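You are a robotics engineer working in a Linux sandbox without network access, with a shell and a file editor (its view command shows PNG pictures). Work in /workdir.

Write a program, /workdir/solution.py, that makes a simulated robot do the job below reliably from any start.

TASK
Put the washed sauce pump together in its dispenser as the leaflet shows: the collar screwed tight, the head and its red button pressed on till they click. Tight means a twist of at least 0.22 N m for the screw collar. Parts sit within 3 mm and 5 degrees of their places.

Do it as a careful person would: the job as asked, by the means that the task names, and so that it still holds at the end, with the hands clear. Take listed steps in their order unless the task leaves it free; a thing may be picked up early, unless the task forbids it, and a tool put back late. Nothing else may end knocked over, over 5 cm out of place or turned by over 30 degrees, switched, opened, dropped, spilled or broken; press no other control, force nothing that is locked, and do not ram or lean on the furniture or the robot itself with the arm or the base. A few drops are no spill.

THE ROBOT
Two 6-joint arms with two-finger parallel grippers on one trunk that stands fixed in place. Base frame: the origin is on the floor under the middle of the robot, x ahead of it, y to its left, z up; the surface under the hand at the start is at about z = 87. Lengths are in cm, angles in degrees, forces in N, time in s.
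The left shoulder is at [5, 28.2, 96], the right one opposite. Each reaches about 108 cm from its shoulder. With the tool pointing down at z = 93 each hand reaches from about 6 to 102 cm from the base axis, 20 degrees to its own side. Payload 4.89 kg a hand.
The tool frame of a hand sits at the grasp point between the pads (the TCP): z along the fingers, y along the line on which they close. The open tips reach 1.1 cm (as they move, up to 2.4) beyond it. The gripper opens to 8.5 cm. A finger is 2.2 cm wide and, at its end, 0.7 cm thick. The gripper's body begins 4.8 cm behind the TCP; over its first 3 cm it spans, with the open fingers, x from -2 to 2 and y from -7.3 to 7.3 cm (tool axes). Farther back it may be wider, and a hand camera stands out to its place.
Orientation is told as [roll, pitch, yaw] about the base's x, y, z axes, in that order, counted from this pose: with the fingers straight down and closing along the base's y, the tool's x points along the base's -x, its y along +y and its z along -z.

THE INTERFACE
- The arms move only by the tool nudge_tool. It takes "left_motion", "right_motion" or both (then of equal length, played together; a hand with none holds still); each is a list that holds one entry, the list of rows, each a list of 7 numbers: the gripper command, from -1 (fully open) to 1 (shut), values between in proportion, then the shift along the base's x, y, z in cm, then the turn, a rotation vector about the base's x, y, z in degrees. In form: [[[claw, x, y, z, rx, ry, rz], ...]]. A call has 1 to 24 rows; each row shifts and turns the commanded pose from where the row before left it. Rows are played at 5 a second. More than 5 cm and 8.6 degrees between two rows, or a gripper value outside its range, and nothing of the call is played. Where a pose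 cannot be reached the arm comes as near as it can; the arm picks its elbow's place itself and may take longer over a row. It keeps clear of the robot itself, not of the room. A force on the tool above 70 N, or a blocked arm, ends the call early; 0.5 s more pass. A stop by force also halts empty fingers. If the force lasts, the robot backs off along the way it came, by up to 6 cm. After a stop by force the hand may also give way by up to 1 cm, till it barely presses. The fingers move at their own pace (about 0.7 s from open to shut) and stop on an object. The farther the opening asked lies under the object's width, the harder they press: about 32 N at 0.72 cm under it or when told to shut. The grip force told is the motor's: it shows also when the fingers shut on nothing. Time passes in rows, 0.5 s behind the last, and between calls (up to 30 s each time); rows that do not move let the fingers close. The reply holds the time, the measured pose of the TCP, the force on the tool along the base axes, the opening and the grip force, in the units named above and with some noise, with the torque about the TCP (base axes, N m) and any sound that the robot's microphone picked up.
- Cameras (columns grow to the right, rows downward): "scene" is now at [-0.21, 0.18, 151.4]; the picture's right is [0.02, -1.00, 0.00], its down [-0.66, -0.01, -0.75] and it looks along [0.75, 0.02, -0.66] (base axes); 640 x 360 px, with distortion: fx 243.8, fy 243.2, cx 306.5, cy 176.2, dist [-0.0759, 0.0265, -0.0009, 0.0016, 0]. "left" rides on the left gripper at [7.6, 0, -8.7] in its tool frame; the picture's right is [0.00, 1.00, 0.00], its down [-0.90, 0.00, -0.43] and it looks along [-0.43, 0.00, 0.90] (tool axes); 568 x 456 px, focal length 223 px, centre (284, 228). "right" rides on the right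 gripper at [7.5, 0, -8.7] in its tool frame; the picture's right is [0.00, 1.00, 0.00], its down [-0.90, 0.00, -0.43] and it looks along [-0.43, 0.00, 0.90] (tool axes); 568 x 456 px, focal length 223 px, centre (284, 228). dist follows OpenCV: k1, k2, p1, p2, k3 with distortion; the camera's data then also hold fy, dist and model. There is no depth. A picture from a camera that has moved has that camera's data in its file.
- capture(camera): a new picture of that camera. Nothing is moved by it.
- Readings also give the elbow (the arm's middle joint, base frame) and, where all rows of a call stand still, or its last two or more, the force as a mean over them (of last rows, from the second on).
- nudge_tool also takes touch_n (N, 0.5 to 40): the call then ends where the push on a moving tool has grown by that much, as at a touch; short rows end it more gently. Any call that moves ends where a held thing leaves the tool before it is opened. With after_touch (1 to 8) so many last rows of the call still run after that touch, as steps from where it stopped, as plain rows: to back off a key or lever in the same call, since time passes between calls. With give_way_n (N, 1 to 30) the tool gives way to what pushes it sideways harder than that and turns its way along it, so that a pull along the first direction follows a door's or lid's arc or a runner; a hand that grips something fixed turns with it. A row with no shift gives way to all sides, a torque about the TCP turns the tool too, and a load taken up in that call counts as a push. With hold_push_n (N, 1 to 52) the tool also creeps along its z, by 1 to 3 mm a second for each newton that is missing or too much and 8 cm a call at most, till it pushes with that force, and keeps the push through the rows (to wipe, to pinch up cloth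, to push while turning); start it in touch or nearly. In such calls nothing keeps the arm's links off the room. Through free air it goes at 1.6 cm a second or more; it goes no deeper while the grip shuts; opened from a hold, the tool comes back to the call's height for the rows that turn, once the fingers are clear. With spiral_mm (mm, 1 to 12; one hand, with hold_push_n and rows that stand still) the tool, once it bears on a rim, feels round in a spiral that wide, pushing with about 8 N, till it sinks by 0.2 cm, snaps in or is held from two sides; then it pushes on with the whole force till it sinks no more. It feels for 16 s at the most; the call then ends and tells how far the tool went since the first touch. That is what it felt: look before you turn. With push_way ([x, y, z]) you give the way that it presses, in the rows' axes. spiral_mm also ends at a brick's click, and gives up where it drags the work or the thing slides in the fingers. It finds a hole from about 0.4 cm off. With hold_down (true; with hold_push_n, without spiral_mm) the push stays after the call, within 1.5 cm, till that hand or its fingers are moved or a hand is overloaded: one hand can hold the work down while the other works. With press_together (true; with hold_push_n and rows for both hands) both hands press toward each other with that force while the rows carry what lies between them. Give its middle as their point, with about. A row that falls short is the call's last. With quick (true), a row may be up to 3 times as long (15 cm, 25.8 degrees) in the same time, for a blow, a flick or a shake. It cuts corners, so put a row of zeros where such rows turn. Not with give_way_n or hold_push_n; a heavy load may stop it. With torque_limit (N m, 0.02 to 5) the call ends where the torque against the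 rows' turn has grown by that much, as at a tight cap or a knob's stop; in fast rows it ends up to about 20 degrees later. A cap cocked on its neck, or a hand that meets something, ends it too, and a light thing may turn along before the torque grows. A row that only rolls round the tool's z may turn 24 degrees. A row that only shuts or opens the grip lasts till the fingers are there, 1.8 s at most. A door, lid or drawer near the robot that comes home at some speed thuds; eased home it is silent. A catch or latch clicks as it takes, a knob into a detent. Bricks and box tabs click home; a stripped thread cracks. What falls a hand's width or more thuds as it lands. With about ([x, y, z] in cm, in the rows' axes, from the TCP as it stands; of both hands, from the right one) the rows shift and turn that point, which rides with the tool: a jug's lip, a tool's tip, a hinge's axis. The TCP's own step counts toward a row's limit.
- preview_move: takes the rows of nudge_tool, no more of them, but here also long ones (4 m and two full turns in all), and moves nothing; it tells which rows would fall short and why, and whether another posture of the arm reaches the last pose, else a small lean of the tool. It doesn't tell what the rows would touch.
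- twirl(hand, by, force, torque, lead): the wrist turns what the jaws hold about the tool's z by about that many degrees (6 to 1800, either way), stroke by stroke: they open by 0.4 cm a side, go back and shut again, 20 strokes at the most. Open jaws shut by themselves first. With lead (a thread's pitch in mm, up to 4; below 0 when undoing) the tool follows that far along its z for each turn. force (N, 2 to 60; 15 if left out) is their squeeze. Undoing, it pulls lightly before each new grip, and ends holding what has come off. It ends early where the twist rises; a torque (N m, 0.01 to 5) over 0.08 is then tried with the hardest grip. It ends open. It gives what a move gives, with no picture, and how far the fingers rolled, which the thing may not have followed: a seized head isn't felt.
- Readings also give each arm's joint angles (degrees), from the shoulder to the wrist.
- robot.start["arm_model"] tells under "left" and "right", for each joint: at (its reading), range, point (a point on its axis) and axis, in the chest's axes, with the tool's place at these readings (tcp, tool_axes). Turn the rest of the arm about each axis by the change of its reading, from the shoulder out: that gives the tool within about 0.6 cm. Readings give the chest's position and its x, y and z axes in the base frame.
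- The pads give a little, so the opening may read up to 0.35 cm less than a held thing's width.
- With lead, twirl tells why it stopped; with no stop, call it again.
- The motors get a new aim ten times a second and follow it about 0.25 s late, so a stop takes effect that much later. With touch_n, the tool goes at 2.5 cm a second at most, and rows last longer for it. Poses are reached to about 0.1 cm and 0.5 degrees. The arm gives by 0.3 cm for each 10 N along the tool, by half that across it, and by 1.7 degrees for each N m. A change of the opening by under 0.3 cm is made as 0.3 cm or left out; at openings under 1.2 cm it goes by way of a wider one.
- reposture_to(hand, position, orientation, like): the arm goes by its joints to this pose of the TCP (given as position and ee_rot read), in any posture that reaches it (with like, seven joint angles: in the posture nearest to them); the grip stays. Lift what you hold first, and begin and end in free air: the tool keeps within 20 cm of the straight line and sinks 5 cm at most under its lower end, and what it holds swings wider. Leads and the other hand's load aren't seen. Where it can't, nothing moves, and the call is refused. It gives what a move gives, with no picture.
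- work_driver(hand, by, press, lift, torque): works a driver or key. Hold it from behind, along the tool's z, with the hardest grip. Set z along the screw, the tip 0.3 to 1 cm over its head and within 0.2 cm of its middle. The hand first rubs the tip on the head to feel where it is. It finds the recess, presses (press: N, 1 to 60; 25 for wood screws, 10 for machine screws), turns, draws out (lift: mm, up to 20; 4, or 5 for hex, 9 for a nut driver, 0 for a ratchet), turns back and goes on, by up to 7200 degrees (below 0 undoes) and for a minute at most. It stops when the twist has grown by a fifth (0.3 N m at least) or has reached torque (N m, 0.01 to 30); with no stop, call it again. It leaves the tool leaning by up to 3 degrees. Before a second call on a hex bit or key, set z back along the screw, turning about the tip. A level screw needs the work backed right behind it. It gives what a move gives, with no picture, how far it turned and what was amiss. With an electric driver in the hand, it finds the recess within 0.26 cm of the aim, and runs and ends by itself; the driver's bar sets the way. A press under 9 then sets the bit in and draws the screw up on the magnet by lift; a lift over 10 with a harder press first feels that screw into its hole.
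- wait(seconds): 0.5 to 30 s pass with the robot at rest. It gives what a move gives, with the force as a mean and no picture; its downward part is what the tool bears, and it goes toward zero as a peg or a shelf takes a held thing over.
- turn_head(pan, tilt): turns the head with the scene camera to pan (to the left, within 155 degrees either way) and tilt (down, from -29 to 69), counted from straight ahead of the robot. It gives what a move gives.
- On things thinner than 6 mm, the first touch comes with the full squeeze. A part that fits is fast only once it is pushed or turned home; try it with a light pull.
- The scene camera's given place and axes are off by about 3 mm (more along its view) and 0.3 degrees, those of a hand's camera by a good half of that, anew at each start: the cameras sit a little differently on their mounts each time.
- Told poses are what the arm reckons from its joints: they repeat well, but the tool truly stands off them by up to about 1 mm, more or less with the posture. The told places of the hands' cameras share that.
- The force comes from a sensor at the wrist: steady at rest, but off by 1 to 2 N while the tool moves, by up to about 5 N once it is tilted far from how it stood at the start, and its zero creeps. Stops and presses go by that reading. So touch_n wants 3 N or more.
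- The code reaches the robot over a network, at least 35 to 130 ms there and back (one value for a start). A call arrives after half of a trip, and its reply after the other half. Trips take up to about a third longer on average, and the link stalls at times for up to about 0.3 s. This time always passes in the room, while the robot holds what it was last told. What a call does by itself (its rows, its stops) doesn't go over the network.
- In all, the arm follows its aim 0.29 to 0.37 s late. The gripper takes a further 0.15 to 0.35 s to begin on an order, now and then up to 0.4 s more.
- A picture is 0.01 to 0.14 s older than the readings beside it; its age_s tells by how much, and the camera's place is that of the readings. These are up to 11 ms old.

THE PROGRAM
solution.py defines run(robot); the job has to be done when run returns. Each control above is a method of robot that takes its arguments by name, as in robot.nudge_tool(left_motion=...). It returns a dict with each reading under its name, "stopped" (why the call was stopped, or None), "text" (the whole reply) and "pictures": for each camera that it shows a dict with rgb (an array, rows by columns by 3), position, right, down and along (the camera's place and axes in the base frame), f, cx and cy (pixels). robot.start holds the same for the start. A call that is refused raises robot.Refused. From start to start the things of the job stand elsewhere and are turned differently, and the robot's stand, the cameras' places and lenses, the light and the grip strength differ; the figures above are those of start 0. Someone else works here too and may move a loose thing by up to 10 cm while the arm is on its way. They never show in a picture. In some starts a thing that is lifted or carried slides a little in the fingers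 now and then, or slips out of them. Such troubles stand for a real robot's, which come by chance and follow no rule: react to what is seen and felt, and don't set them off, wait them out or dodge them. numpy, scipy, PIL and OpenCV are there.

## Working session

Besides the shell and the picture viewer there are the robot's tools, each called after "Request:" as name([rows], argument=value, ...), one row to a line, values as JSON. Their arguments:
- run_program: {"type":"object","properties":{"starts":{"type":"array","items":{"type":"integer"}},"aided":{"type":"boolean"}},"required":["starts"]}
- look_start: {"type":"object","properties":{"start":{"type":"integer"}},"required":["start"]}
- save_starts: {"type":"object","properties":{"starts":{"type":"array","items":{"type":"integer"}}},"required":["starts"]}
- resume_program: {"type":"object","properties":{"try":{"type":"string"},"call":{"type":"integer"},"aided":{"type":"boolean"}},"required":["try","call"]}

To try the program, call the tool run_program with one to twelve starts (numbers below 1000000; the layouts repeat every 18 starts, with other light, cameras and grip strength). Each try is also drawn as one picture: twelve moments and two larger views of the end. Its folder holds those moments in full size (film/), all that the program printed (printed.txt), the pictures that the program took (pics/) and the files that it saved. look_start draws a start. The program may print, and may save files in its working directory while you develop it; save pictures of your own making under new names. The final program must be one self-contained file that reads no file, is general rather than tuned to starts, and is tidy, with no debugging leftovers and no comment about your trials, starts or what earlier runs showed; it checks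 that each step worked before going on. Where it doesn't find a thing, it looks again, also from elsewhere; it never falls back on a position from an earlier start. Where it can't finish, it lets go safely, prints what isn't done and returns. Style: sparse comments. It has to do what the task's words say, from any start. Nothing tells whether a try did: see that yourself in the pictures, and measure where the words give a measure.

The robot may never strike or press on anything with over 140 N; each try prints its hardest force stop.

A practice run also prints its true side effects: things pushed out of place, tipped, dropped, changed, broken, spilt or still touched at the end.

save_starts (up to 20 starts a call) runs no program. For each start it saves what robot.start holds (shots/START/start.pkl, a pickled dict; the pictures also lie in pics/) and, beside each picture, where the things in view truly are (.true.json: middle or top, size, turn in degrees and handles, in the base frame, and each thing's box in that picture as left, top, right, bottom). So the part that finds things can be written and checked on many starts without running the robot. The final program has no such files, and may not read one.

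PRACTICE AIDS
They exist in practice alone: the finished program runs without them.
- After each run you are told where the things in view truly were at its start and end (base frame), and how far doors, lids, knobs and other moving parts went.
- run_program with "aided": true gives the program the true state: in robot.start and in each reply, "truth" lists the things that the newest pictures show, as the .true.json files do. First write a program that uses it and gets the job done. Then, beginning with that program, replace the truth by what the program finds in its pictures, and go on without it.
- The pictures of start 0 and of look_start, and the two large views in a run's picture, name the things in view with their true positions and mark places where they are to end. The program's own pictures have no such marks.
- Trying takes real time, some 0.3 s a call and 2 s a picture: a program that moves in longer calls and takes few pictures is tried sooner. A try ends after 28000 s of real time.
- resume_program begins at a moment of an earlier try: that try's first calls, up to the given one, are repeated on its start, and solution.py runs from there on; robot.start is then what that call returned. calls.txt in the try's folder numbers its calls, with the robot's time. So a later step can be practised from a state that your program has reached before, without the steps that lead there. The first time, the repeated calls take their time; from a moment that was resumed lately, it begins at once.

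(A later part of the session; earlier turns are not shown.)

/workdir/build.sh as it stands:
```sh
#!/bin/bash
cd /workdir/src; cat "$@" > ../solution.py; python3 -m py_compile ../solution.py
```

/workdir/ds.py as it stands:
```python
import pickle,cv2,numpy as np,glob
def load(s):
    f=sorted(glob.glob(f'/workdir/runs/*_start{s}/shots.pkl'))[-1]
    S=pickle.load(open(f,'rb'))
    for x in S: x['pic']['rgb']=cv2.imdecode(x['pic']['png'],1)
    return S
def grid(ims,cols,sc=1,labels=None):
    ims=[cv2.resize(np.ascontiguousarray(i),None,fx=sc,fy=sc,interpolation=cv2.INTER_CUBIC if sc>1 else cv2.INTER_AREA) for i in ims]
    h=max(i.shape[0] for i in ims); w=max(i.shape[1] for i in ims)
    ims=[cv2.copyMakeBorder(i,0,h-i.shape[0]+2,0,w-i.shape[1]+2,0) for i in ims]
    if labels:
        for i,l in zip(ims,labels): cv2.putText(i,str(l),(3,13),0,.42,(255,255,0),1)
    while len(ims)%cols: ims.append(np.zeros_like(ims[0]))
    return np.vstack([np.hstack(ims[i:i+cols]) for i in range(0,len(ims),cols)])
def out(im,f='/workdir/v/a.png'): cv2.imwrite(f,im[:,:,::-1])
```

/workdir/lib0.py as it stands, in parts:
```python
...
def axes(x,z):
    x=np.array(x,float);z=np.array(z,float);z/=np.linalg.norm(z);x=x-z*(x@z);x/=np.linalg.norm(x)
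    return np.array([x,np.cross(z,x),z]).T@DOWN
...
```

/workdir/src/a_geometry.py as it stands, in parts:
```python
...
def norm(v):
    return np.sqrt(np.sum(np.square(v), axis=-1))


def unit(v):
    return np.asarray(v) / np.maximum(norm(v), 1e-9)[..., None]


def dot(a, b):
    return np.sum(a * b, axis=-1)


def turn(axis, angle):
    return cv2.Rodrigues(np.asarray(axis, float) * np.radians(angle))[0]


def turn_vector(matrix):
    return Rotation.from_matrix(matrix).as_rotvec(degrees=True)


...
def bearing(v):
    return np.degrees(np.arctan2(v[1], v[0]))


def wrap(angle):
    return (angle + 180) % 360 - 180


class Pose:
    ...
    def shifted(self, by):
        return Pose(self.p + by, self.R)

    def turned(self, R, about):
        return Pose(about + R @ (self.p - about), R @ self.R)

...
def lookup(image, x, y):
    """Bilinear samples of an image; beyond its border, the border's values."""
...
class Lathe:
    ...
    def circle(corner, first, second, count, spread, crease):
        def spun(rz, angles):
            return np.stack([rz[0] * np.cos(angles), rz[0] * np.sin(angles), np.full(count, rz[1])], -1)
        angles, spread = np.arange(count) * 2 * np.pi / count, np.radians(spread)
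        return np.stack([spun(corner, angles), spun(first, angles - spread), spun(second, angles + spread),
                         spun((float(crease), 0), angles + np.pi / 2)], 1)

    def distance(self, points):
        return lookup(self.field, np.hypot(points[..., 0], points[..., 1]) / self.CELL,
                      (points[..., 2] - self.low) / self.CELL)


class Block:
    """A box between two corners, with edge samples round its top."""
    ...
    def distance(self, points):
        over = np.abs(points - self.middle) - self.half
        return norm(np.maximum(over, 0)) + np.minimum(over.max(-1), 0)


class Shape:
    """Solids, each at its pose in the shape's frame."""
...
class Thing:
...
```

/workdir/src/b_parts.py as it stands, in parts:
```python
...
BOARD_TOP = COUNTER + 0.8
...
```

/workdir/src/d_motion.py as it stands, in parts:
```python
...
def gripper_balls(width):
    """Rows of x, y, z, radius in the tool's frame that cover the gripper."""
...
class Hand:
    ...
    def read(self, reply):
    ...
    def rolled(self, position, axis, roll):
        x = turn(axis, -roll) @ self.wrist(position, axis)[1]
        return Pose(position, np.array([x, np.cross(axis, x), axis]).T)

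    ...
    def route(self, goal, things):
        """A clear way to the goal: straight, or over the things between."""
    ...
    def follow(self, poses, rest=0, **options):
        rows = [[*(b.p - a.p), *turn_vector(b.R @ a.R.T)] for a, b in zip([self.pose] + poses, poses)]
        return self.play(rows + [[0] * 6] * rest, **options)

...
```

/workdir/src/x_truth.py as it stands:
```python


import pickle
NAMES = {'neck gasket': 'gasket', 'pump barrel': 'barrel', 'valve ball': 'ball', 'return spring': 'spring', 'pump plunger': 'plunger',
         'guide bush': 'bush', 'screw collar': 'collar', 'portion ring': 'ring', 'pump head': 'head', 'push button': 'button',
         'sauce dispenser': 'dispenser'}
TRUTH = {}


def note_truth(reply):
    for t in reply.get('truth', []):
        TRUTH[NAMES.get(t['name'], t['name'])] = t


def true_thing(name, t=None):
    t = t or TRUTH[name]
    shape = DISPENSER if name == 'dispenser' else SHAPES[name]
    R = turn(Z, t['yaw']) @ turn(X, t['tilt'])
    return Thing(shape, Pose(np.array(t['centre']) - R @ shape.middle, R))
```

View /workdir/v/a.png

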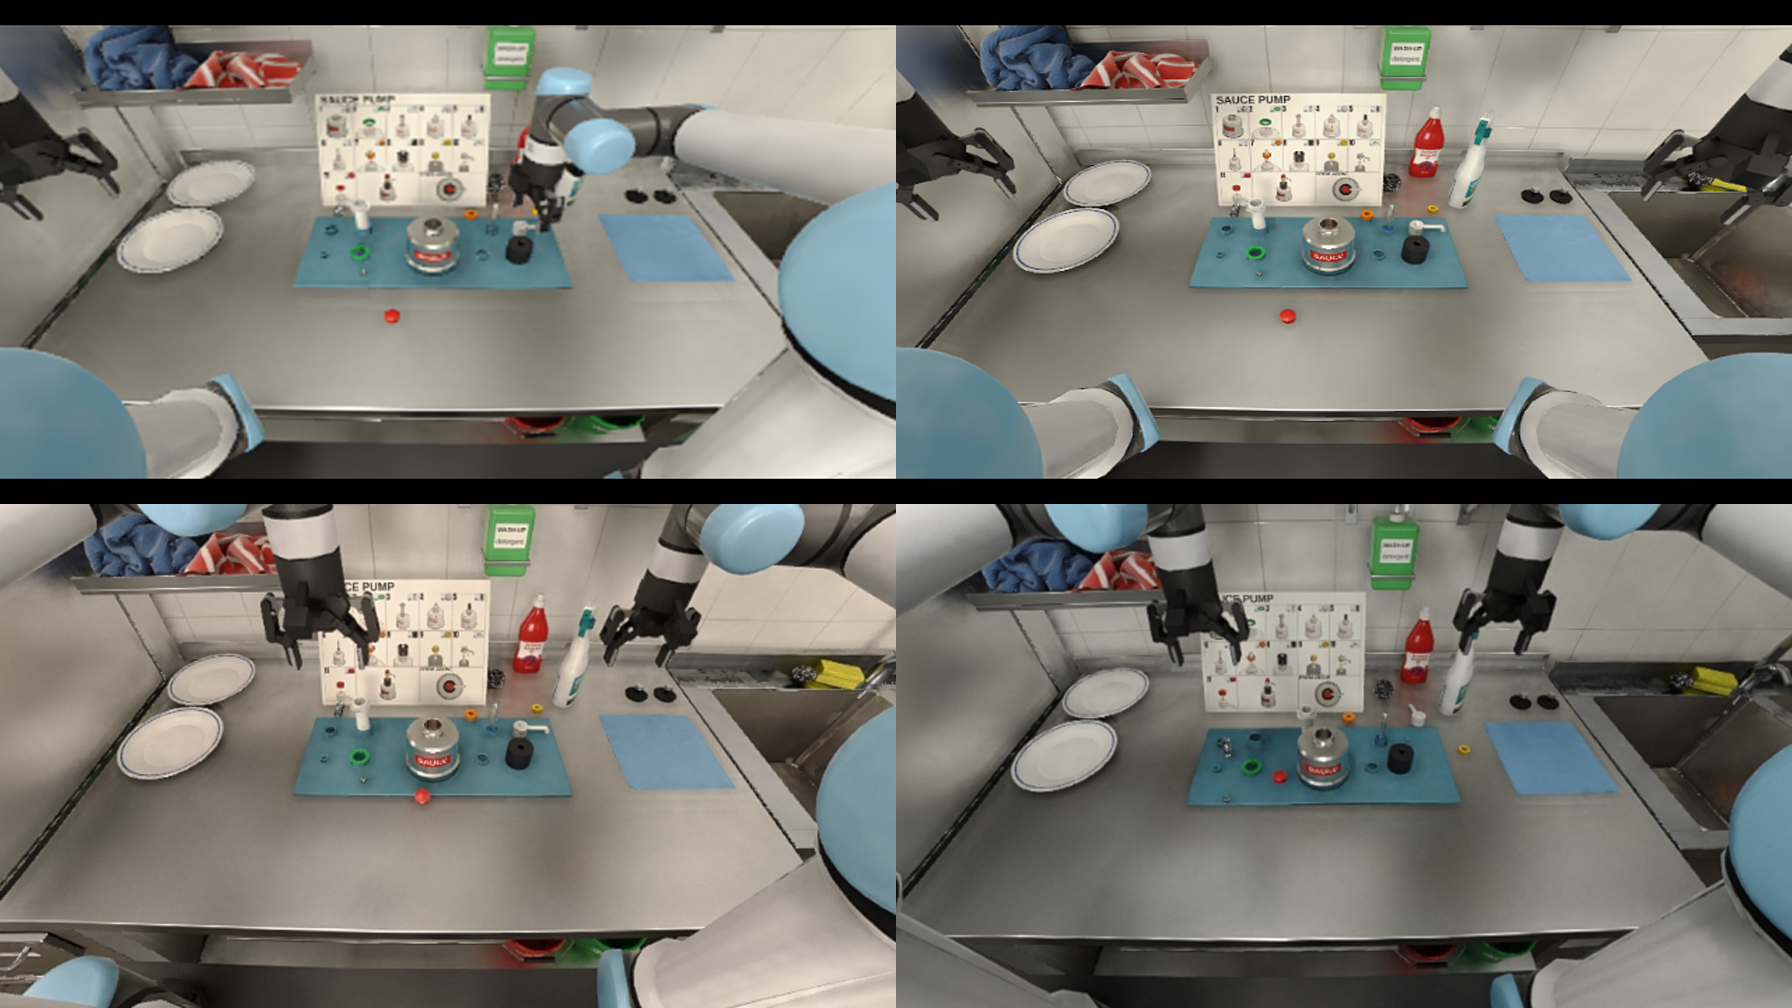

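```bash
cd /workdir; python3 - <<'EOF'
from ds import *
for s in (1,2,7,11,14,15):
    S=load(s); d=np.array(S[0]['truth']['dispenser']['centre'])*[1,1,0]
    print(s,[(x['tag'],tuple(np.round(x['p']-d,1).tolist())) for x in S if x['p'][2]>113])
for s,n in ((1,'button'),(15,'bush')):
    S=load(s); last=None
    for i,x in enumerate(S):
        c=x['truth'][n]['centre']
        if c!=last: print(s,i,x['tag'],x['time'],x['p'],c, 'prev',S[i-1]['tag'],S[i-1]['time'],S[i-1]['p'],n in S[i-1]['seen'])
        last=c
EOF
cat > src/x_room.py <<'EOF'


def run(robot):
    note_truth(robot.start)
    hands = [Hand(robot, 'left'), Hand(robot, 'right')]
    shots = []
    for hand in hands:
        for p, lean in (((45, 30, 125), 70), ((45, 12, 135), 70), ((45, 45, 115), 80)):
            pose = hand.rolled(np.array(p, float) * [1, hand.sign, 1], turn(Y, -lean) @ -Z, 0)
            hand.follow(hand.route(pose, []), rest=2)
            pic = dict(robot.capture(camera=hand.side)['pictures'][hand.side])
            pic['png'] = cv2.imencode('.png', pic.pop('rgb'))[1]
            shots.append(dict(pic=pic))
        hand.follow(hand.route(hand.rolled(np.array([38, hand.sign * 48, 120.]), -Z, 0), []))
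    for pan, tilt in ((0, 10), (-30, 15), (30, 15)):
        robot.turn_head(pan=pan, tilt=tilt)
        pic = dict(robot.capture(camera='scene')['pictures']['scene'])
        pic['png'] = cv2.imencode('.png', pic.pop('rgb'))[1]
        shots.append(dict(pic=pic))
    pickle.dump(shots, open('room.pkl', 'wb'))
EOF
./build.sh a_geometry.py b_parts.py d_motion.py x_truth.py x_room.py
```

```text
1 [('ring', (7.2, -23.9, 117.3)), ('ring', (7.1, -24.1, 117.4)), ('ring', (7.2, -24.2, 117.3)), ('ring', (7.3, -24.4, 120.7))]
2 [('ring', (10.1, -21.3, 118.0)), ('ring', (10.2, -21.3, 118.0)), ('ring', (10.6, -21.4, 117.9)), ('ring', (10.5, -21.2, 118.0))]
7 [('collar', (18.8, -18.8, 117.4)), ('collar', (18.9, -18.8, 117.4)), ('collar', (18.8, -18.7, 117.2)), ('collar', (18.9, -18.6, 117.2)), ('head', (15.3, -19.3, 118.0)), ('ring', (7.5, -21.8, 117.3)), ('ring', (15.5, -26.0, 117.3)), ('ring', (15.4, -25.9, 117.6)), ('ring', (15.6, -26.0, 117.7))]
11 [('bush', (13.2, -18.2, 118.1)), ('bush', (14.4, -17.6, 117.2)), ('plunger', (13.5, -17.7, 117.7)), ('head', (11.3, -22.5, 116.2)), ('head', (11.2, -22.5, 116.2)), ('head', (11.3, -22.6, 113.8)), ('ring', (9.5, -33.5, 113.2)), ('ring', (9.7, -33.5, 113.2))]
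14 [('head', (7.4, -22.8, 121.0)), ('head', (6.5, -22.2, 120.7)), ('head', (6.5, -21.8, 120.4)), ('head', (7.8, -21.9, 120.1)), ('ring', (7.7, -22.5, 118.8))]
15 [('ring', (11.5, -32.7, 117.2)), ('ring', (11.8, -32.6, 117.2)), ('ring', (11.8, -32.6, 113.7))]
1 0 survey 7.7 [ 59.04  26.6  112.1 ] [46.3, 1.6, 88.2] prev ring 280.8 [ 63.32 -24.92 120.66] True
1 37 button 187.1 [46.36  1.63 93.64] [39.3, 7.3, 87.7] prev button 183.7 [ 46.26   1.64 100.11] True
15 0 survey 7.4 [ 59.06  26.55 111.99] [54.6, -9.7, 88.7] prev ring 288.5 [ 67.81 -33.14 113.7 ] True
15 41 bush 209.6 [54.6  -9.68 94.15] [49.4, -17.0, 88.7] prev bush 206.0 [54.64 -9.68 99.72] True
```

Request:
run_program(starts=[3], aided=true)

```text
start 3: the program crashed; ended at 6 s after 4 calls; force stops 0; side effects: none; picture: runs/016_start3/film.png
truly, at the start (base frame, cm): neck gasket middle [56.5, 15.5, 88.7], turned -90.0 degrees; pump barrel middle [64.1, 12.4, 92.7], turned -35.0 degrees; valve ball middle [48.4, 28.1, 88.6], turned 116.0 degrees; return spring middle [61.2, 23.6, 90.0], turned 113.0 degrees; pump plunger middle [65.0, -14.5, 92.5], turned -90.0 degrees; guide bush middle [73.4, -17.5, 87.9], turned 66.0 degrees; portion ring middle [68.4, -33.7, 87.6], turned -86.0 degrees; screw collar middle [56.6, -12.0, 90.1], turned 116.0 degrees; pump head middle [57.8, -22.4, 89.3], turned 89.0 degrees; push button middle [50.5, 9.5, 88.5], turned -90.0 degrees; sanitiser spray trigger middle [76.8, -33.7, 109.5], turned to -0.0 degrees (shut 0.0, open 20.0); sauce dispenser middle [56.0, -0.5, 93.4], turned -90.0 degrees; sauce pump parts board middle [59.0, -0.5, 88.6], turned -90.0 degrees; striped glass cloth middle [86.6, 39.8, 120.9], its own corners [[96.3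, 43.2, 118.6], [91.8, 29.4, 119.2], [91.8, 30.2, 121.6], [73.7, 50.9, 122.2]], 25% lying open; sanitiser spray middle [80.0, -35.5, 100.5], turned -30.0 degrees; sauce pump leaflet middle [87.2, 8.2, 100.3], turned -92.0 degrees
truly, at the end (base frame, cm): neck gasket middle [56.5, 15.5, 88.7], turned -90.0 degrees; pump barrel middle [64.1, 12.4, 92.7], turned -35.0 degrees; valve ball middle [48.4, 28.1, 88.6], turned 116.0 degrees; return spring middle [61.2, 23.6, 90.0], turned 113.0 degrees; pump plunger middle [65.0, -14.5, 92.5], turned -90.0 degrees; guide bush middle [73.4, -17.5, 87.9], turned 66.0 degrees; portion ring middle [68.4, -33.7, 87.6], turned -86.0 degrees; screw collar middle [56.6, -12.0, 90.1], turned 116.0 degrees; pump head middle [57.8, -22.4, 89.3], turned 89.0 degrees; push button middle [50.5, 9.5, 88.5], turned -90.0 degrees; sanitiser spray trigger middle [76.8, -33.7, 109.5], turned to -0.0 degrees (shut 0.0, open 20.0); sauce dispenser middle [56.0, -0.5, 93.4], turned -90.0 degrees; sanitiser spray middle [80.0, -35.5, 100.5], turned -30.0 degrees; sauce pump parts board middle [59.0, -0.5, 88.6], turned -90.0 degrees
truly, parts that move: sanitiser spray trigger turns from 0 (shut) to 20 (open) degrees: -0 at the start, -0 to -0 on the way, -0 at the end
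Traceback (most recent call last):
  File "solution.py", line 418, in run
    hand.follow(hand.route(pose, []), rest=2)
    ~~~~~~~~~~~^^^^^^^^^^^^^^^^^^^^^^^^^^^^^^
  File "solution.py", line 384, in follow
    rows = [[*(b.p - a.p), *turn_vector(b.R @ a.R.T)] for a, b in zip([self.pose] + poses, poses)]
                                                                      ~~~~~~~~~~~~^~~~~~~
TypeError: can only concatenate list (not "NoneType") to list
```

```bash
cd /workdir; python3 - <<'EOF'
from ds import *
S=pickle.load(open('runs/016_start3/room.pkl','rb'))
ims=[cv2.imdecode(x['pic']['png'],1) for x in S]
out(grid([i if k>5 else i[::-1,::-1] for k,i in enumerate(ims)],3,1))
EOF
```

```text
Traceback (most recent call last):
  File "<stdin>", line 2, in <module>
FileNotFoundError: [Errno 2] No such file or directory: 'runs/016_start3/room.pkl'
```

View /workdir/v/a.png

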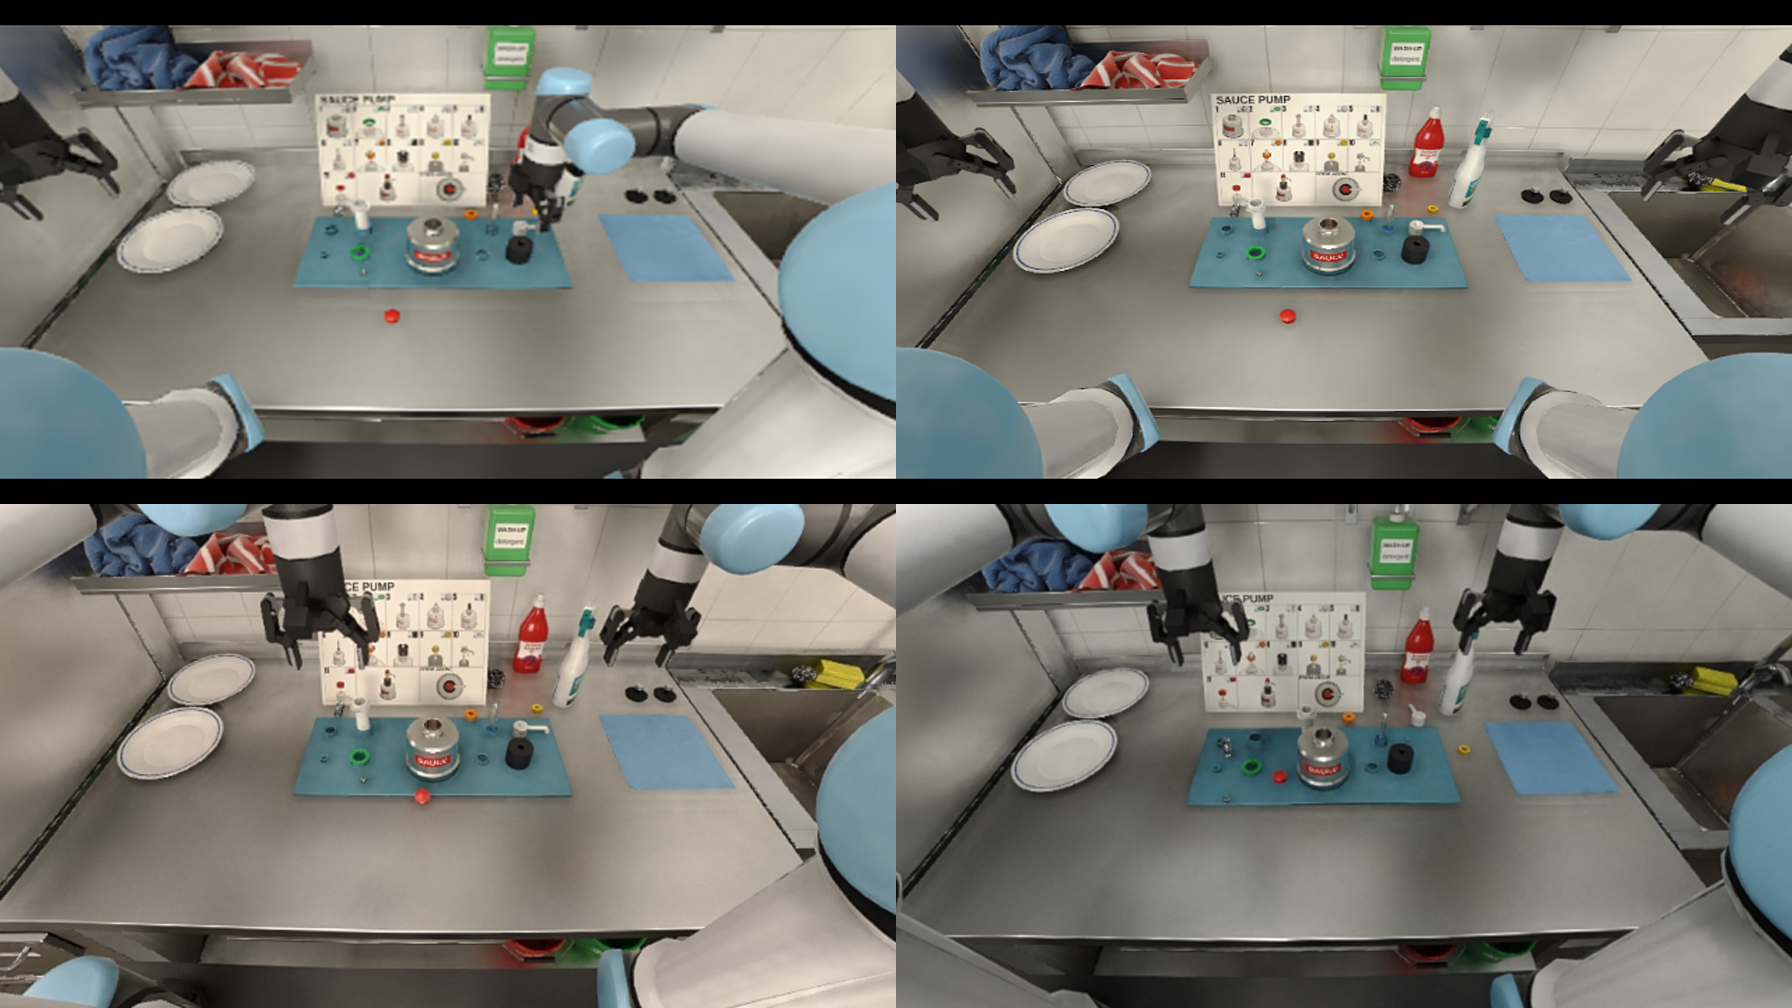

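```bash
cd /workdir; sed -i 's/((45, 45, 115), 80)/((52, 40, 118), 65)/' src/x_room.py; ./build.sh a_geometry.py b_parts.py d_motion.py x_truth.py x_room.py
```

```text
(no output)
```

Request:
run_program(starts=[3], aided=true)

```text
start 3: the program ran to its end; ended at 30 s after 20 calls; force stops 0; side effects: none; picture: runs/017_start3/film.png
truly, at the start (base frame, cm): neck gasket middle [56.5, 15.5, 88.7], turned -90.0 degrees; pump barrel middle [64.1, 12.4, 92.7], turned -35.0 degrees; valve ball middle [48.4, 28.1, 88.6], turned 116.0 degrees; return spring middle [61.2, 23.6, 90.0], turned 113.0 degrees; pump plunger middle [65.0, -14.5, 92.5], turned -90.0 degrees; guide bush middle [73.4, -17.5, 87.9], turned 66.0 degrees; portion ring middle [68.4, -33.7, 87.6], turned -86.0 degrees; screw collar middle [56.6, -12.0, 90.1], turned 116.0 degrees; pump head middle [57.8, -22.4, 89.3], turned 89.0 degrees; push button middle [50.5, 9.5, 88.5], turned -90.0 degrees; sanitiser spray trigger middle [76.8, -33.7, 109.5], turned to -0.0 degrees (shut 0.0, open 20.0); sauce dispenser middle [56.0, -0.5, 93.4], turned -90.0 degrees; sauce pump parts board middle [59.0, -0.5, 88.6], turned -90.0 degrees; striped glass cloth middle [86.6, 39.8, 120.9], its own corners [[96.3, 43.2, 118.6], [91.8, 29.4, 119.2], [91.8, 30.2, 121.6], [73.7, 50.9, 122.2]], 25% lying open; sanitiser spray middle [80.0, -35.5, 100.5], turned -30.0 degrees; sauce pump leaflet middle [87.2, 8.2, 100.3], turned -92.0 degrees
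truly, at the end (base frame, cm): pump barrel middle [64.1, 12.4, 92.7], turned -35.0 degrees; return spring middle [61.2, 23.6, 90.0], turned 113.0 degrees; pump plunger middle [65.0, -14.5, 92.5], turned -90.0 degrees; guide bush middle [73.4, -17.5, 87.9], turned 66.0 degrees; portion ring middle [68.4, -33.7, 87.6], turned -86.0 degrees; screw collar middle [56.6, -12.0, 90.1], turned 116.0 degrees; pump head middle [57.8, -22.4, 89.3], turned 89.0 degrees; dish cloth middle [61.0, -54.5, 87.1], its own corners [[49.1, -42.7, 87.4], [49.1, -66.4, 87.2], [72.9, -66.4, 87.1], [72.9, -42.6, 87.3]], 100% lying open; dinner plate middle [61.0, 60.5, 88.2], turned 180.0 degrees
truly, parts that move: sanitiser spray trigger turns from 0 (shut) to 20 (open) degrees: -0 at the start, -0 to -0 on the way, -0 at the end
```

```bash
cd /workdir; python3 - <<'EOF'
from ds import *
S=pickle.load(open('runs/017_start3/room.pkl','rb'))
ims=[cv2.imdecode(x['pic']['png'],1) for x in S]
out(grid([i if k>5 else i[::-1,::-1] for k,i in enumerate(ims)],3,1),'v/b.png')
EOF
```

```text
(no output)
```

View /workdir/v/b.png

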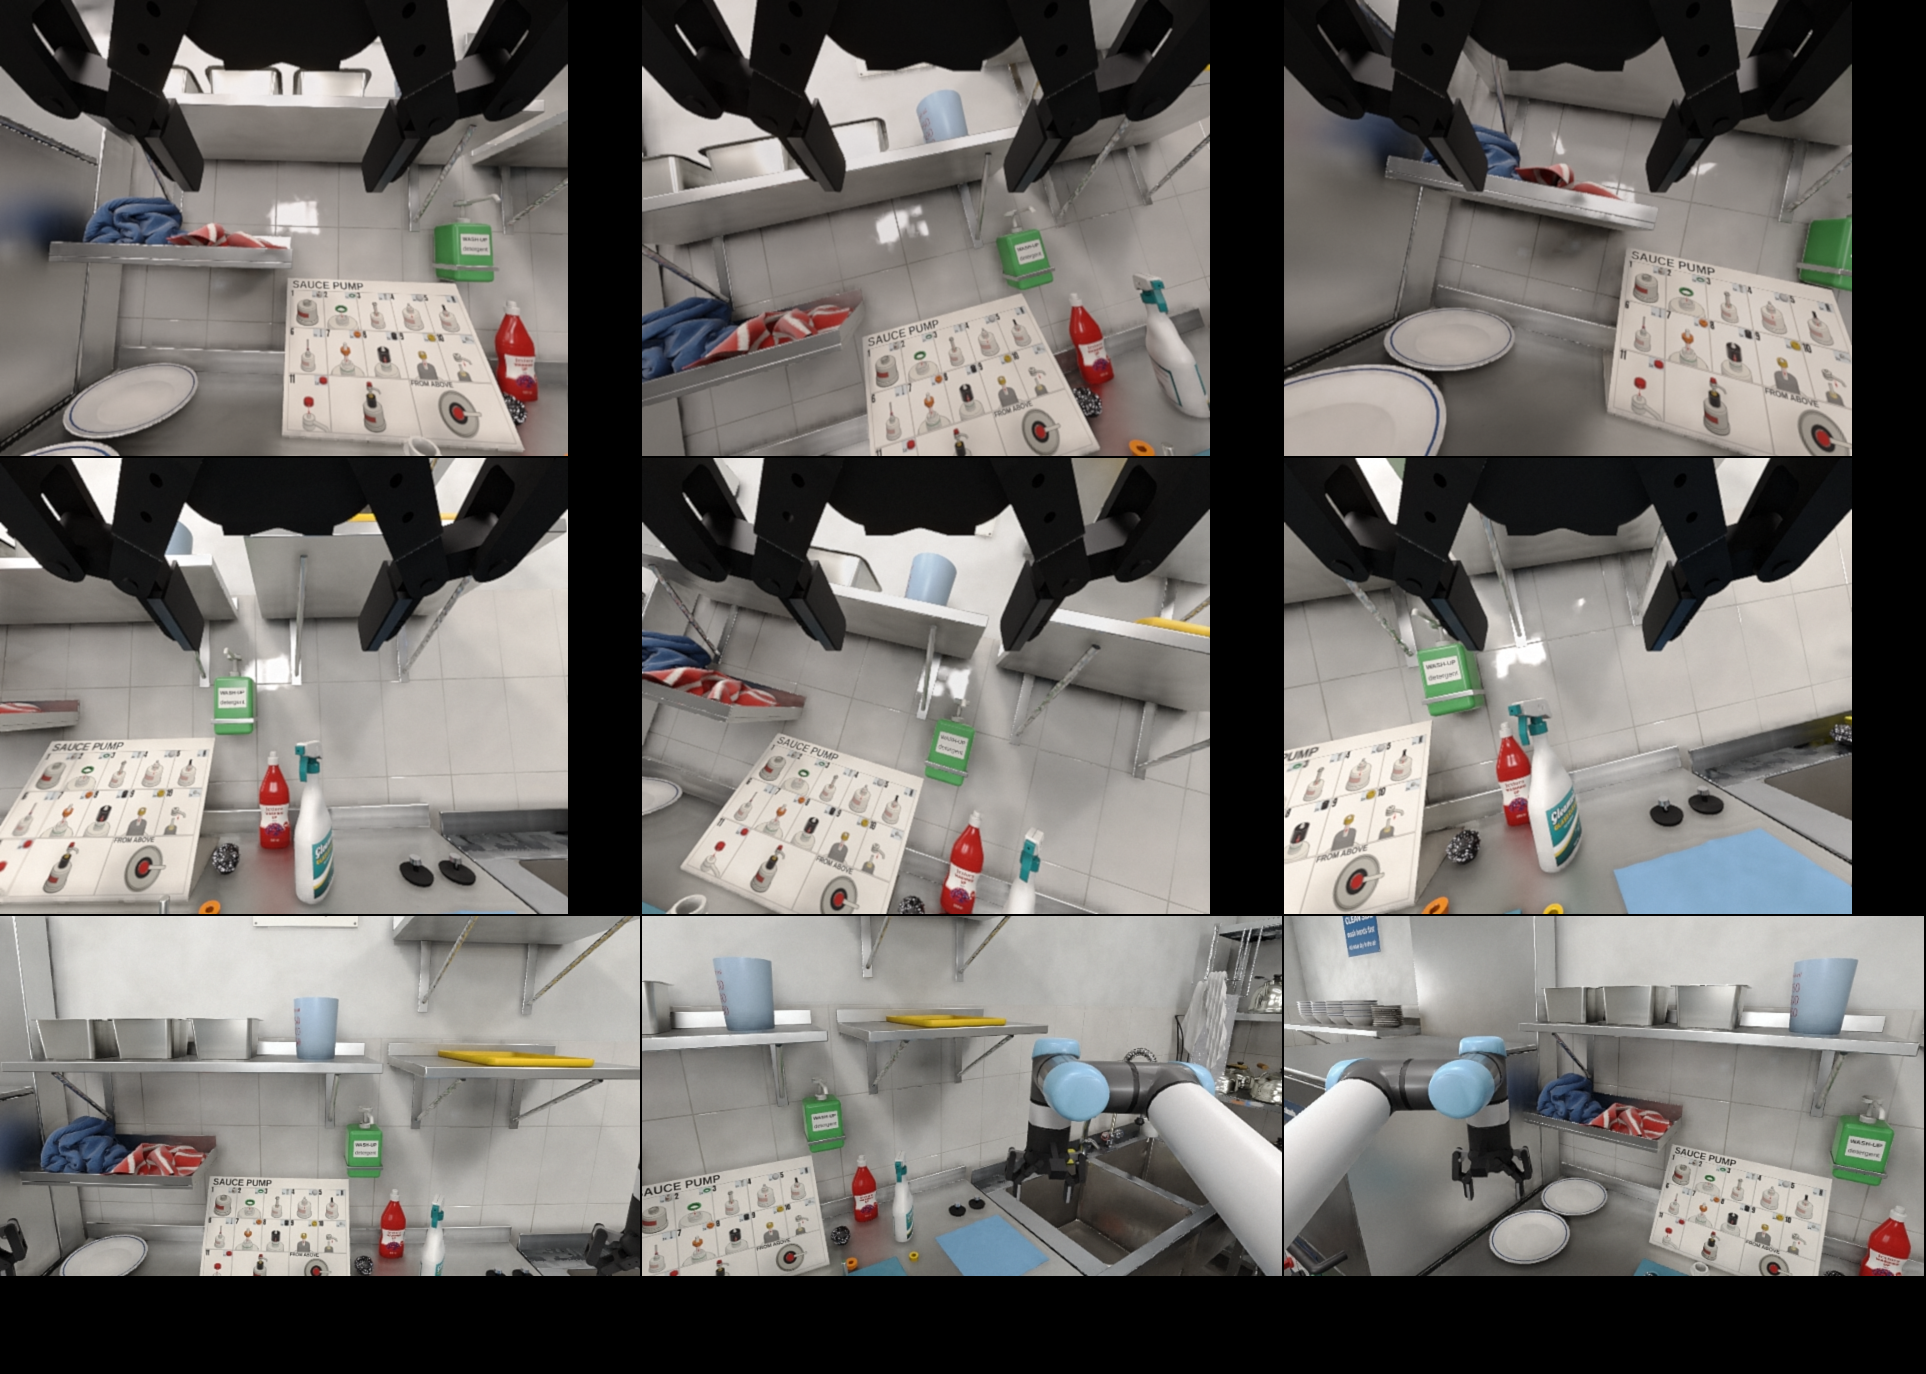

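```bash
cd /workdir; python3 - <<'EOF'
from ds import *
S=pickle.load(open('runs/017_start3/room.pkl','rb'))
def ray(k,x,y):
    p=S[k]['pic']
    if k<6: x,y=568-x,456-y; u=((x-p['cx'])/p['f'],(y-p['cy'])/p['f'])
    else: u=cv2.undistortPoints(np.array([[[x,y]]],float),np.array([[p['f'],0,p['cx']],[0,p['fy'],p['cy']],[0,0,1]]),p['dist'])[0,0]
    d=p['along']+u[0]*p['right']+u[1]*p['down']; return p['position'],d/np.linalg.norm(d)
def tri(name,*o):
    A=np.zeros((3,3));b=np.zeros(3);R=[ray(*x) for x in o]
    for p,d in R: M=np.eye(3)-np.outer(d,d);A+=M;b+=M@p
    P=np.linalg.solve(A,b); print(name,np.round(P-[56,-.5,0],1),[round(np.linalg.norm(np.cross(P-p,d)),1) for p,d in R])
tri('rshelf FL top',(4,360,192),(6,425,150),(7,231,118))
tri('rshelf FL bot',(4,359,208),(3,247,79),(6,425,160))
tri('lshelf FR top',(4,344,159),(6,381,148),(7,184,115))
tri('lshelf FR bot',(4,343,171),(3,213,108),(6,381,156))
tri('tray FR top',(0,291,249),(2,373,208),(4,85,247),(6,193,261))
tri('tray FR bot',(0,291,267),(2,369,229),(4,85,264))
tri('tray FL',(0,50,243),(2,104,156))
tri('leaf TL',(0,288,279),(2,343,249),(3,48,282))
tri('leaf TR',(0,457,283),(3,214,281),(1,381,293))
tri('leaf BL',(0,284,433),(2,323,411),(4,41,406))
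tri('leaf BR',(0,521,446),(1,456,448),(3,189,439))
tri('wall',(0,100,366),(2,113,322))
tri('nozzle',(3,299,290),(4,380,377),(1,494,277))
tri('strut R top',(3,302,97),(4,454,189))
EOF
```

```text
rshelf FL top [ 23.5 -26.1 148. ] [np.float64(5.1), np.float64(2.4), np.float64(2.7)]
rshelf FL bot [ 12.7 -23.  145.3] [np.float64(6.0), np.float64(3.1), np.float64(3.1)]
lshelf FR top [ 19.2 -16.6 150. ] [np.float64(0.3), np.float64(0.1), np.float64(0.4)]
lshelf FR bot [ 19.2 -16.7 148. ] [np.float64(0.3), np.float64(0.3), np.float64(0.1)]
tray FR top [ 20.2  29.3 121.1] [np.float64(0.1), np.float64(0.3), np.float64(0.6), np.float64(0.8)]
tray FR bot [ 20.6  29.3 117.6] [np.float64(0.1), np.float64(0.1), np.float64(0.1)]
tray FL [ 20.   74.9 121.1] [np.float64(0.0), np.float64(0.0)]
leaf TL [ 35.9  29.7 113.6] [np.float64(0.1), np.float64(0.4), np.float64(0.6)]
leaf TR [ 35.  -12.2 113.6] [np.float64(0.1), np.float64(0.3), np.float64(0.2)]
leaf BL [22.2 30.1 87.7] [np.float64(0.2), np.float64(0.3), np.float64(0.3)]
leaf BR [ 21.3 -11.7  87.5] [np.float64(0.2), np.float64(0.3), np.float64(0.2)]
wall [-43.   14.9 132.1] [np.float64(1.1), np.float64(1.1)]
nozzle [ 23.4 -32.4 113.1] [np.float64(0.5), np.float64(0.3), np.float64(0.8)]
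strut R top [ 14.2 -33.4 146.5] [np.float64(0.0), np.float64(0.0)]
```

```bash
cd /workdir/src && cat > c_vision.py <<'EOF'


# ---------------------------------------------------------------- seeing

RAY_STEPS = 0.12 * 1.16 ** np.arange(34)
HUES = {'red': (358, 14, 0.5), 'orange': (29, 10, 0.6), 'yellow': (48, 9, 0.55), 'green': (135, 25, 0.5),
        'teal': (196, 12, 0.3), 'blue': (218, 14, 0.55)}


def ramp(values, low, high):
    return np.clip((values - low) / (high - low), 0, 1)


class View:
    """A picture from a hand's camera."""

    def __init__(self, picture, hand):
        self.hand, self.tool, self.width = hand, hand.pose, hand.width
        self.told = Pose(picture['position'], np.array([picture['right'], picture['down'], picture['along']]).T)
        self.focal, self.centre = picture['f'], np.array([picture['cx'], picture['cy']]) - 0.5
        image = cv2.GaussianBlur(picture['rgb'].astype(np.float32) / 255, (0, 0), 0.6)
        pixels = image[::4, ::4].reshape(-1, 3)
        high = pixels.max(1)
        grey = pixels[(high > 0.25) & (high < 0.95) & (pixels.min(1) > 0.75 * high)]
        cast = np.median(grey / grey.mean(1, keepdims=True), 0) if len(grey) > 200 else np.ones(3)
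        self.image = (image / cast).astype(np.float32)
        self.free = self.beside_gripper()
        self.masks = {}

    @property
    def camera(self):
        return self.told @ self.hand.mount

    def project(self, points):
        local = self.camera.local(points)
        return self.centre + self.focal * local[..., :2] / np.maximum(local[..., 2:], 0.5)

    def beside_gripper(self):
        free = np.zeros(self.image.shape[:2], np.uint8)
        free[2:370, 2:-2] = 1
        balls = gripper_balls(self.width)
        for side in (-1, 1):
            own = balls[side * balls[:, 1] > 0]
            for group in (own[own[:, 3] == 0], own[own[:, 3] > 0]):
                points = group[:, None, :3] + (group[:, None, 3:] + 0.12) * np.concatenate([np.eye(3), -np.eye(3)])
                pixels = self.project(self.tool @ points.reshape(-1, 3))
                cv2.fillConvexPoly(free, cv2.convexHull(np.round(pixels).astype(np.int32)), 0)
        return free.astype(np.float32)

    def sample(self, image, pixels):
        return lookup(image, pixels[..., 0], pixels[..., 1])

    def sees(self, points, things=()):
        local = self.tool.local(points)
        gripped = (np.abs(local[..., 1]) < self.width / 2 + 0.05) & (norm(local) < 6) & (local[..., 2] > -3)
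        seen = gripped | (self.sample(self.free, self.project(points)) > 0.99)
        rays = unit(self.camera.p - points)
        for thing in things:
            offset = thing.middle - points
            near = seen & (norm(offset - np.maximum(dot(offset, rays), 0)[..., None] * rays) < thing.shape.radius)
            if near.any():
                seen[near] = thing.distance(points[near][:, None] + rays[near][:, None] * RAY_STEPS[:, None]).min(1) > -0.03
        return seen

    def mask(self, colour):
        """How much each pixel looks like a colour, from 0 to 1."""
        if colour not in self.masks:
            hue, chroma, value = cv2.split(cv2.cvtColor(self.image, cv2.COLOR_RGB2HSV))
            if colour in HUES:
                middle, span, least = HUES[colour]
                mask = (ramp(np.abs(wrap(hue - middle)), span + 4, span - 2) * ramp(chroma, least - 0.15, least + 0.05)
                        * ramp(value, 0.06, 0.14))
            elif colour == 'white':
                mask = ramp(chroma, 0.3, 0.15) * ramp(value, 0.2, 0.4)
            elif colour == 'black':
                mask = ramp(chroma * value, 0.09, 0.05) * ramp(value, 0.36, 0.26)
            else:
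                mask = np.ones_like(value)
            self.masks[colour] = mask.astype(np.float32)
        return self.masks[colour]


class Edges:
    """The edges that a thing shows in a view: points and outward normals in its own frame."""

    def __init__(self, thing, view, others=(), most=400):
        shape = thing.shape
        points, first, second, tangents = shape.samples.transpose(1, 0, 2)
        rays = thing.pose.local(view.camera.p) - points
        facing, crease = dot(first, rays) > 0, tangents.any(1)
        rim = facing != (dot(second, rays) > 0)
        chosen = np.flatnonzero(rim | (crease & facing))
        chosen = chosen[::1 + len(chosen) // most]
        outward = unit(first + second)[chosen]
        seen = view.sees(thing.pose @ (points[chosen] + 0.03 * outward), [thing, *others])
        chosen, outward = chosen[seen], outward[seen]
        rays = unit(rays[chosen])
        normals = np.where(crease[chosen, None], np.cross(tangents[chosen], rays), outward - rays * dot(outward, rays)[:, None])
        self.points, self.colours = points[chosen], shape.colours[chosen]
        self.normals = unit(normals * np.sign(dot(normals, outward))[:, None])
        behind = (self.points + 0.12 * self.normals)[:, None] - rays[:, None] * RAY_STEPS[:28, None]
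        self.outer = rim[chosen] & (shape.distance(behind) > 0).all(1)
        self.view = view

    def placed(self, pose):
        """The points, their pixels, the edges' normals in the picture and how a shift moves the edges, in pixels."""
        points, camera = pose @ self.points, self.view.camera
        pixels = self.view.project(points)
        normals = self.normals @ pose.R.T
        flat = (normals @ camera.R)[:, :2]
        gain = self.view.focal / np.maximum(norm(flat) * ((points - camera.p) @ camera.z), 0.1)
        return points, pixels, unit(flat), normals * gain[:, None]

    def strength(self, pixels, normals, offsets):
        """The contrast across the edges at offsets from them, and how well the colours there suit."""
        view, across = self.view, normals[:, None]
        along = across[..., ::-1] * [1, -1]
        at = pixels[..., None, :] + offsets[:, None] * across
        corners = [view.sample(view.image, at + 0.7 * (a * across + b * along)) for a in (1, -1) for b in (1, -1)]
        step = norm(corners[0] + corners[1] - corners[2] - corners[3]) / 2
        skew = norm(corners[0] - corners[1] + corners[2] - corners[3]) / 2
        suits = np.clip(1.2 - skew / (step + 0.005), 0, 1)
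        for colour in set(self.colours) - {''}:
            own = self.colours == colour
            inside, outside = (view.sample(view.mask(colour), (at + side * across)[..., own, :, :]) for side in (-1.5, 1.5))
            outer = self.outer[own, None]
            shut_out = np.where(outer, 1 - outside * (1 if colour in HUES else 0.4), np.maximum(outside, 0.3))
            suits[..., own, :] *= 0.05 + 0.95 * inside * shut_out
        return step, suits

    def measure(self, pose, scale):
        """How far the picture's edges lie from the model's, with weights."""
        points, pixels, normals, gains = self.placed(pose)
        offsets = np.arange(-np.ceil(4 * scale) - 2, np.ceil(4 * scale) + 3) * 0.5
        step, suits = self.strength(pixels, normals, offsets)
        before, middle, after = step[:, :-2], step[:, 1:-1], step[:, 2:]
        peak = (middle >= before) & (middle > after)
        found = offsets[1:-1] + 0.25 * (before - after) / np.minimum(before - 2 * middle + after, -1e-6) * peak
        worth = peak * suits[:, 1:-1] * ramp(middle, 0.008, 0.06) * middle ** 0.2 * np.exp(-0.5 * (found / scale) ** 2)
        best = np.arange(len(points)), worth.argmax(1)
        return points, gains, found[best], worth[best] * np.where(self.outer, 1, 0.6)


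FREE = (1, 1, 1, 20, 20, 20)
UPRIGHT = (1, 1, 0.003, 0.01, 0.01, 20)


def refine(things, spreads, views, others=(), scales=(3, 2, 1.4, 1, 0.8, 0.8), hands=()):
    """Fits the things' poses, and the given hands' camera mounts, to the edges in the views.

    A spread tells how far a pose may be off: three lengths and three angles along the base's axes."""
    spread = np.concatenate([*spreads, *[(0.2, 0.2, 0.2, 0.25, 0.25, 0.25)] * len(hands)])
    state = np.concatenate([np.zeros(6 * len(things)), *[(*hand.mount.p, *turn_vector(hand.mount.R)) for hand in hands]])
    for index, scale in enumerate(scales):
        if index % 2 == 0:
            edges = [(k, Edges(thing, view, [*others, *things[:k], *things[k + 1:]]))
                     for k, thing in enumerate(things) for view in views]
        system, pull = np.diag(spread ** -2.0), -state / spread ** 2
        for k, edge in edges:
            if len(edge.points) < 5:
                continue
            points, gains, misses, weights = edge.measure(things[k].pose, scale)
            slopes = np.zeros((len(points), len(state)))
            slopes[:, 6 * k:6 * k + 6] = np.hstack([gains, np.radians(np.cross(points - things[k].middle, gains))])
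            if edge.view.hand in hands:
                camera, column = edge.view.camera, 6 * (len(things) + hands.index(edge.view.hand))
                slopes[:, column:column + 6] = -np.hstack([gains @ camera.R,
                                                           np.radians(np.cross(points - camera.p, gains) @ camera.R)])
            weighted = slopes.T * weights * 4
            system += weighted @ slopes
            pull += weighted @ misses
        change = np.linalg.solve(system, pull)
        state += change
        for thing, step in zip(things, change.reshape(-1, 6)):
            thing.pose = thing.pose.turned(turn(step[3:], 1), thing.middle).shifted(step[:3])
        for hand, total in zip(hands, state.reshape(-1, 6)[len(things):]):
            hand.mount = Pose(total[:3], turn(total[3:], 1))


def match(thing, views, others=()):
    """How well the views show the thing's edges where they should be, from 0 to 1."""
    total, count = 0.0, 15.0
    for view in views:
        edge = Edges(thing, view, others)
        if len(edge.points):
            total += np.minimum(1.5 * edge.measure(thing.pose, 1.0)[3], np.where(edge.outer, 1, 0.6)).sum()
            count += np.where(edge.outer, 1, 0.6).sum()
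    return total / count
EOF
cat >> b_parts.py <<'EOF'
BOARD = Shape(Block((-9, -29, -0.8), (15, 29, 0), 'teal'))
EOF
cd /workdir; cat > vt.py <<'EOF'
import sys,time,pickle,glob
src=''.join(open(f'/workdir/src/{f}').read() for f in ('a_geometry.py','b_parts.py','c_vision.py','d_motion.py','x_truth.py'))
exec(compile(src,'src','exec'))
from ds import load,grid,out
np.set_printoptions(precision=2,suppress=True,linewidth=170)
STARTS=[0,1,2,5,6,7,11,12,13,14,15,17]
class H:
    def __init__(s,side): s.side=side; s.mount=Pose()
def views(s,cal=True):
    S=load(s); hands={k:H(k) for k in('left','right')}; V=[]
    if cal:
        try:
            for k,m in pickle.load(open(f'/workdir/v/mount{s}.pkl','rb')).items(): hands[k].mount=Pose(*m)
        except FileNotFoundError: pass
    for x in S:
        h=hands[x['side']]; h.pose=Pose(x['p'],x['R']); h.width=x['width']
        v=View(x['pic'],h); v.tag=x['tag']; v.truth=x['truth']; v.rgb=x['pic']['rgb']; V.append(v)
    return V,list(hands.values())
def crop(v,things,centre,half,sc=6,others=(),dots=True):
    c=np.round(v.project(centre)).astype(int)
    M=np.array([[sc,0,(half-c[0])*sc+(sc-1)/2],[0,sc,(half-c[1])*sc+(sc-1)/2]],float)
    im=cv2.warpAffine(v.rgb,M,(2*half*sc,2*half*sc),flags=cv2.INTER_CUBIC)
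    for t in things if dots else ():
        e=Edges(t,v,[o for o in list(things)+list(others) if o is not t],most=2000)
        for p,o in zip(v.project(t.pose@e.points),e.outer):
            q=M@[*p,1]; cv2.circle(im,(int(round(q[0])),int(round(q[1]))),1,(255,0,255) if o else (0,255,255),-1)
    return im[::-1,::-1]
EOF
python3 - <<'EOF'
from vt import *
for s in STARTS:
    V,hands=views(s,False); T=V[17].truth
    d=T['dispenser']['centre']
    board=Thing(BOARD,Pose([d[0],d[1],BOARD_TOP]))
    parts=[true_thing(n,T[n]) for n in('gasket','bush','ring','button','collar') if T[n]['tilt']==0]
    oth=[true_thing(n,T[n]) for n in('dispenser','barrel','head')]
    t=time.time()
    refine([board]+parts,[UPRIGHT]+[(1,1,.05,.01,.01,1)]*len(parts),V[:18],oth,hands=hands,scales=(3,3,2,1.4,1,.8,.8,.8))
    print(s,'%.1fs'%(time.time()-t),board.pose.p-[d[0],d[1],87.8],'%.2f'%bearing(board.pose.x),[(V[0].tool.R.T@V[0].told.R@h.mount.p,turn_vector(h.mount.R)) for h in hands],'%.2f'%match(board,V[:18],oth))
    pickle.dump({h.side:(h.mount.p,h.mount.R) for h in hands},open(f'v/mount{s}.pkl','wb'))
EOF
```

```text
0 1.4s [ 0.05 -0.08 -0.  ] 0.07 [(array([-0.3 ,  0.15, -0.31]), array([-0.07,  0.06,  0.07])), (array([-0.11, -0.1 , -0.35]), array([-0.03, -0.07,  0.03]))] 0.66
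1 1.0s [ 0.01  0.03 -0.  ] -0.05 [(array([-0.15,  0.03,  0.1 ]), array([0.09, 0.03, 0.1 ])), (array([ 0.1 ,  0.  , -0.47]), array([-0.04, -0.01, -0.06]))] 0.64
2 1.1s [ 0.07  0.02 -0.  ] 0.12 [(array([ 0.21, -0.11, -0.22]), array([ 0.02,  0.34, -0.12])), (array([ 0.07, -0.04, -0.47]), array([-0.09,  0.12, -0.1 ]))] 0.72
5 1.0s [ 0.12  0.07 -0.  ] -0.08 [(array([ 0.1 , -0.04, -0.06]), array([ 0.03, -0.24,  0.07])), (array([-0.24, -0.14, -0.16]), array([ 0.04, -0.07, -0.02]))] 0.75
6 0.9s [ 0.03 -0.07 -0.  ] 0.15 [(array([ 0.3 , -0.15, -0.39]), array([-0.1 ,  0.11, -0.03])), (array([ 0.07, -0.1 , -0.52]), array([ 0.14,  0.01, -0.02]))] 0.67
7 0.8s [ 0.01  0.02 -0.  ] 0.07 [(array([ 0.17, -0.08, -0.3 ]), array([ 0.04,  0.04, -0.18])), (array([-0.01,  0.01, -0.07]), array([-0.03,  0.1 ,  0.02]))] 0.70
11 1.1s [ 0.08  0.02 -0.01] -0.04 [(array([-0.1 ,  0.04, -0.02]), array([ 0.1 ,  0.12, -0.06])), (array([ 0.06, -0.08, -0.73]), array([ 0.  ,  0.  , -0.05]))] 0.74
12 0.9s [ 0.12 -0.09 -0.  ] -0.00 [(array([-0.21, -0.05,  0.03]), array([ 0.07,  0.28, -0.08])), (array([-0.13,  0.2 , -0.41]), array([ 0.06,  0.07, -0.  ]))] 0.82
13 1.1s [ 0.02 -0.03 -0.  ] 0.04 [(array([ 0.05,  0.03, -0.23]), array([ 0.01, -0.03, -0.03])), (array([-0.07,  0.02, -0.23]), array([ 0.02, -0.05, -0.05]))] 0.78
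14 1.1s [ 0.04 -0.13 -0.  ] -0.06 [(array([ 0.14, -0.05, -0.44]), array([ 0.01, -0.1 ,  0.01])), (array([ 0.1 , -0.04,  0.06]), array([0.11, 0.11, 0.01]))] 0.79
15 1.0s [-0.04  0.   -0.  ] 0.04 [(array([ 0.11,  0.05, -0.06]), array([-0.16,  0.14, -0.3 ])), (array([-0.04, -0.13, -0.18]), array([-0.16,  0.07, -0.15]))] 0.68
17 1.2s [ 0.03  0.01 -0.  ] -0.17 [(array([ 0.01,  0.21, -0.14]), array([-0.05,  0.03,  0.13])), (array([-0.05,  0.  , -0.3 ]), array([ 0.28, -0.15,  0.34]))] 0.74
```

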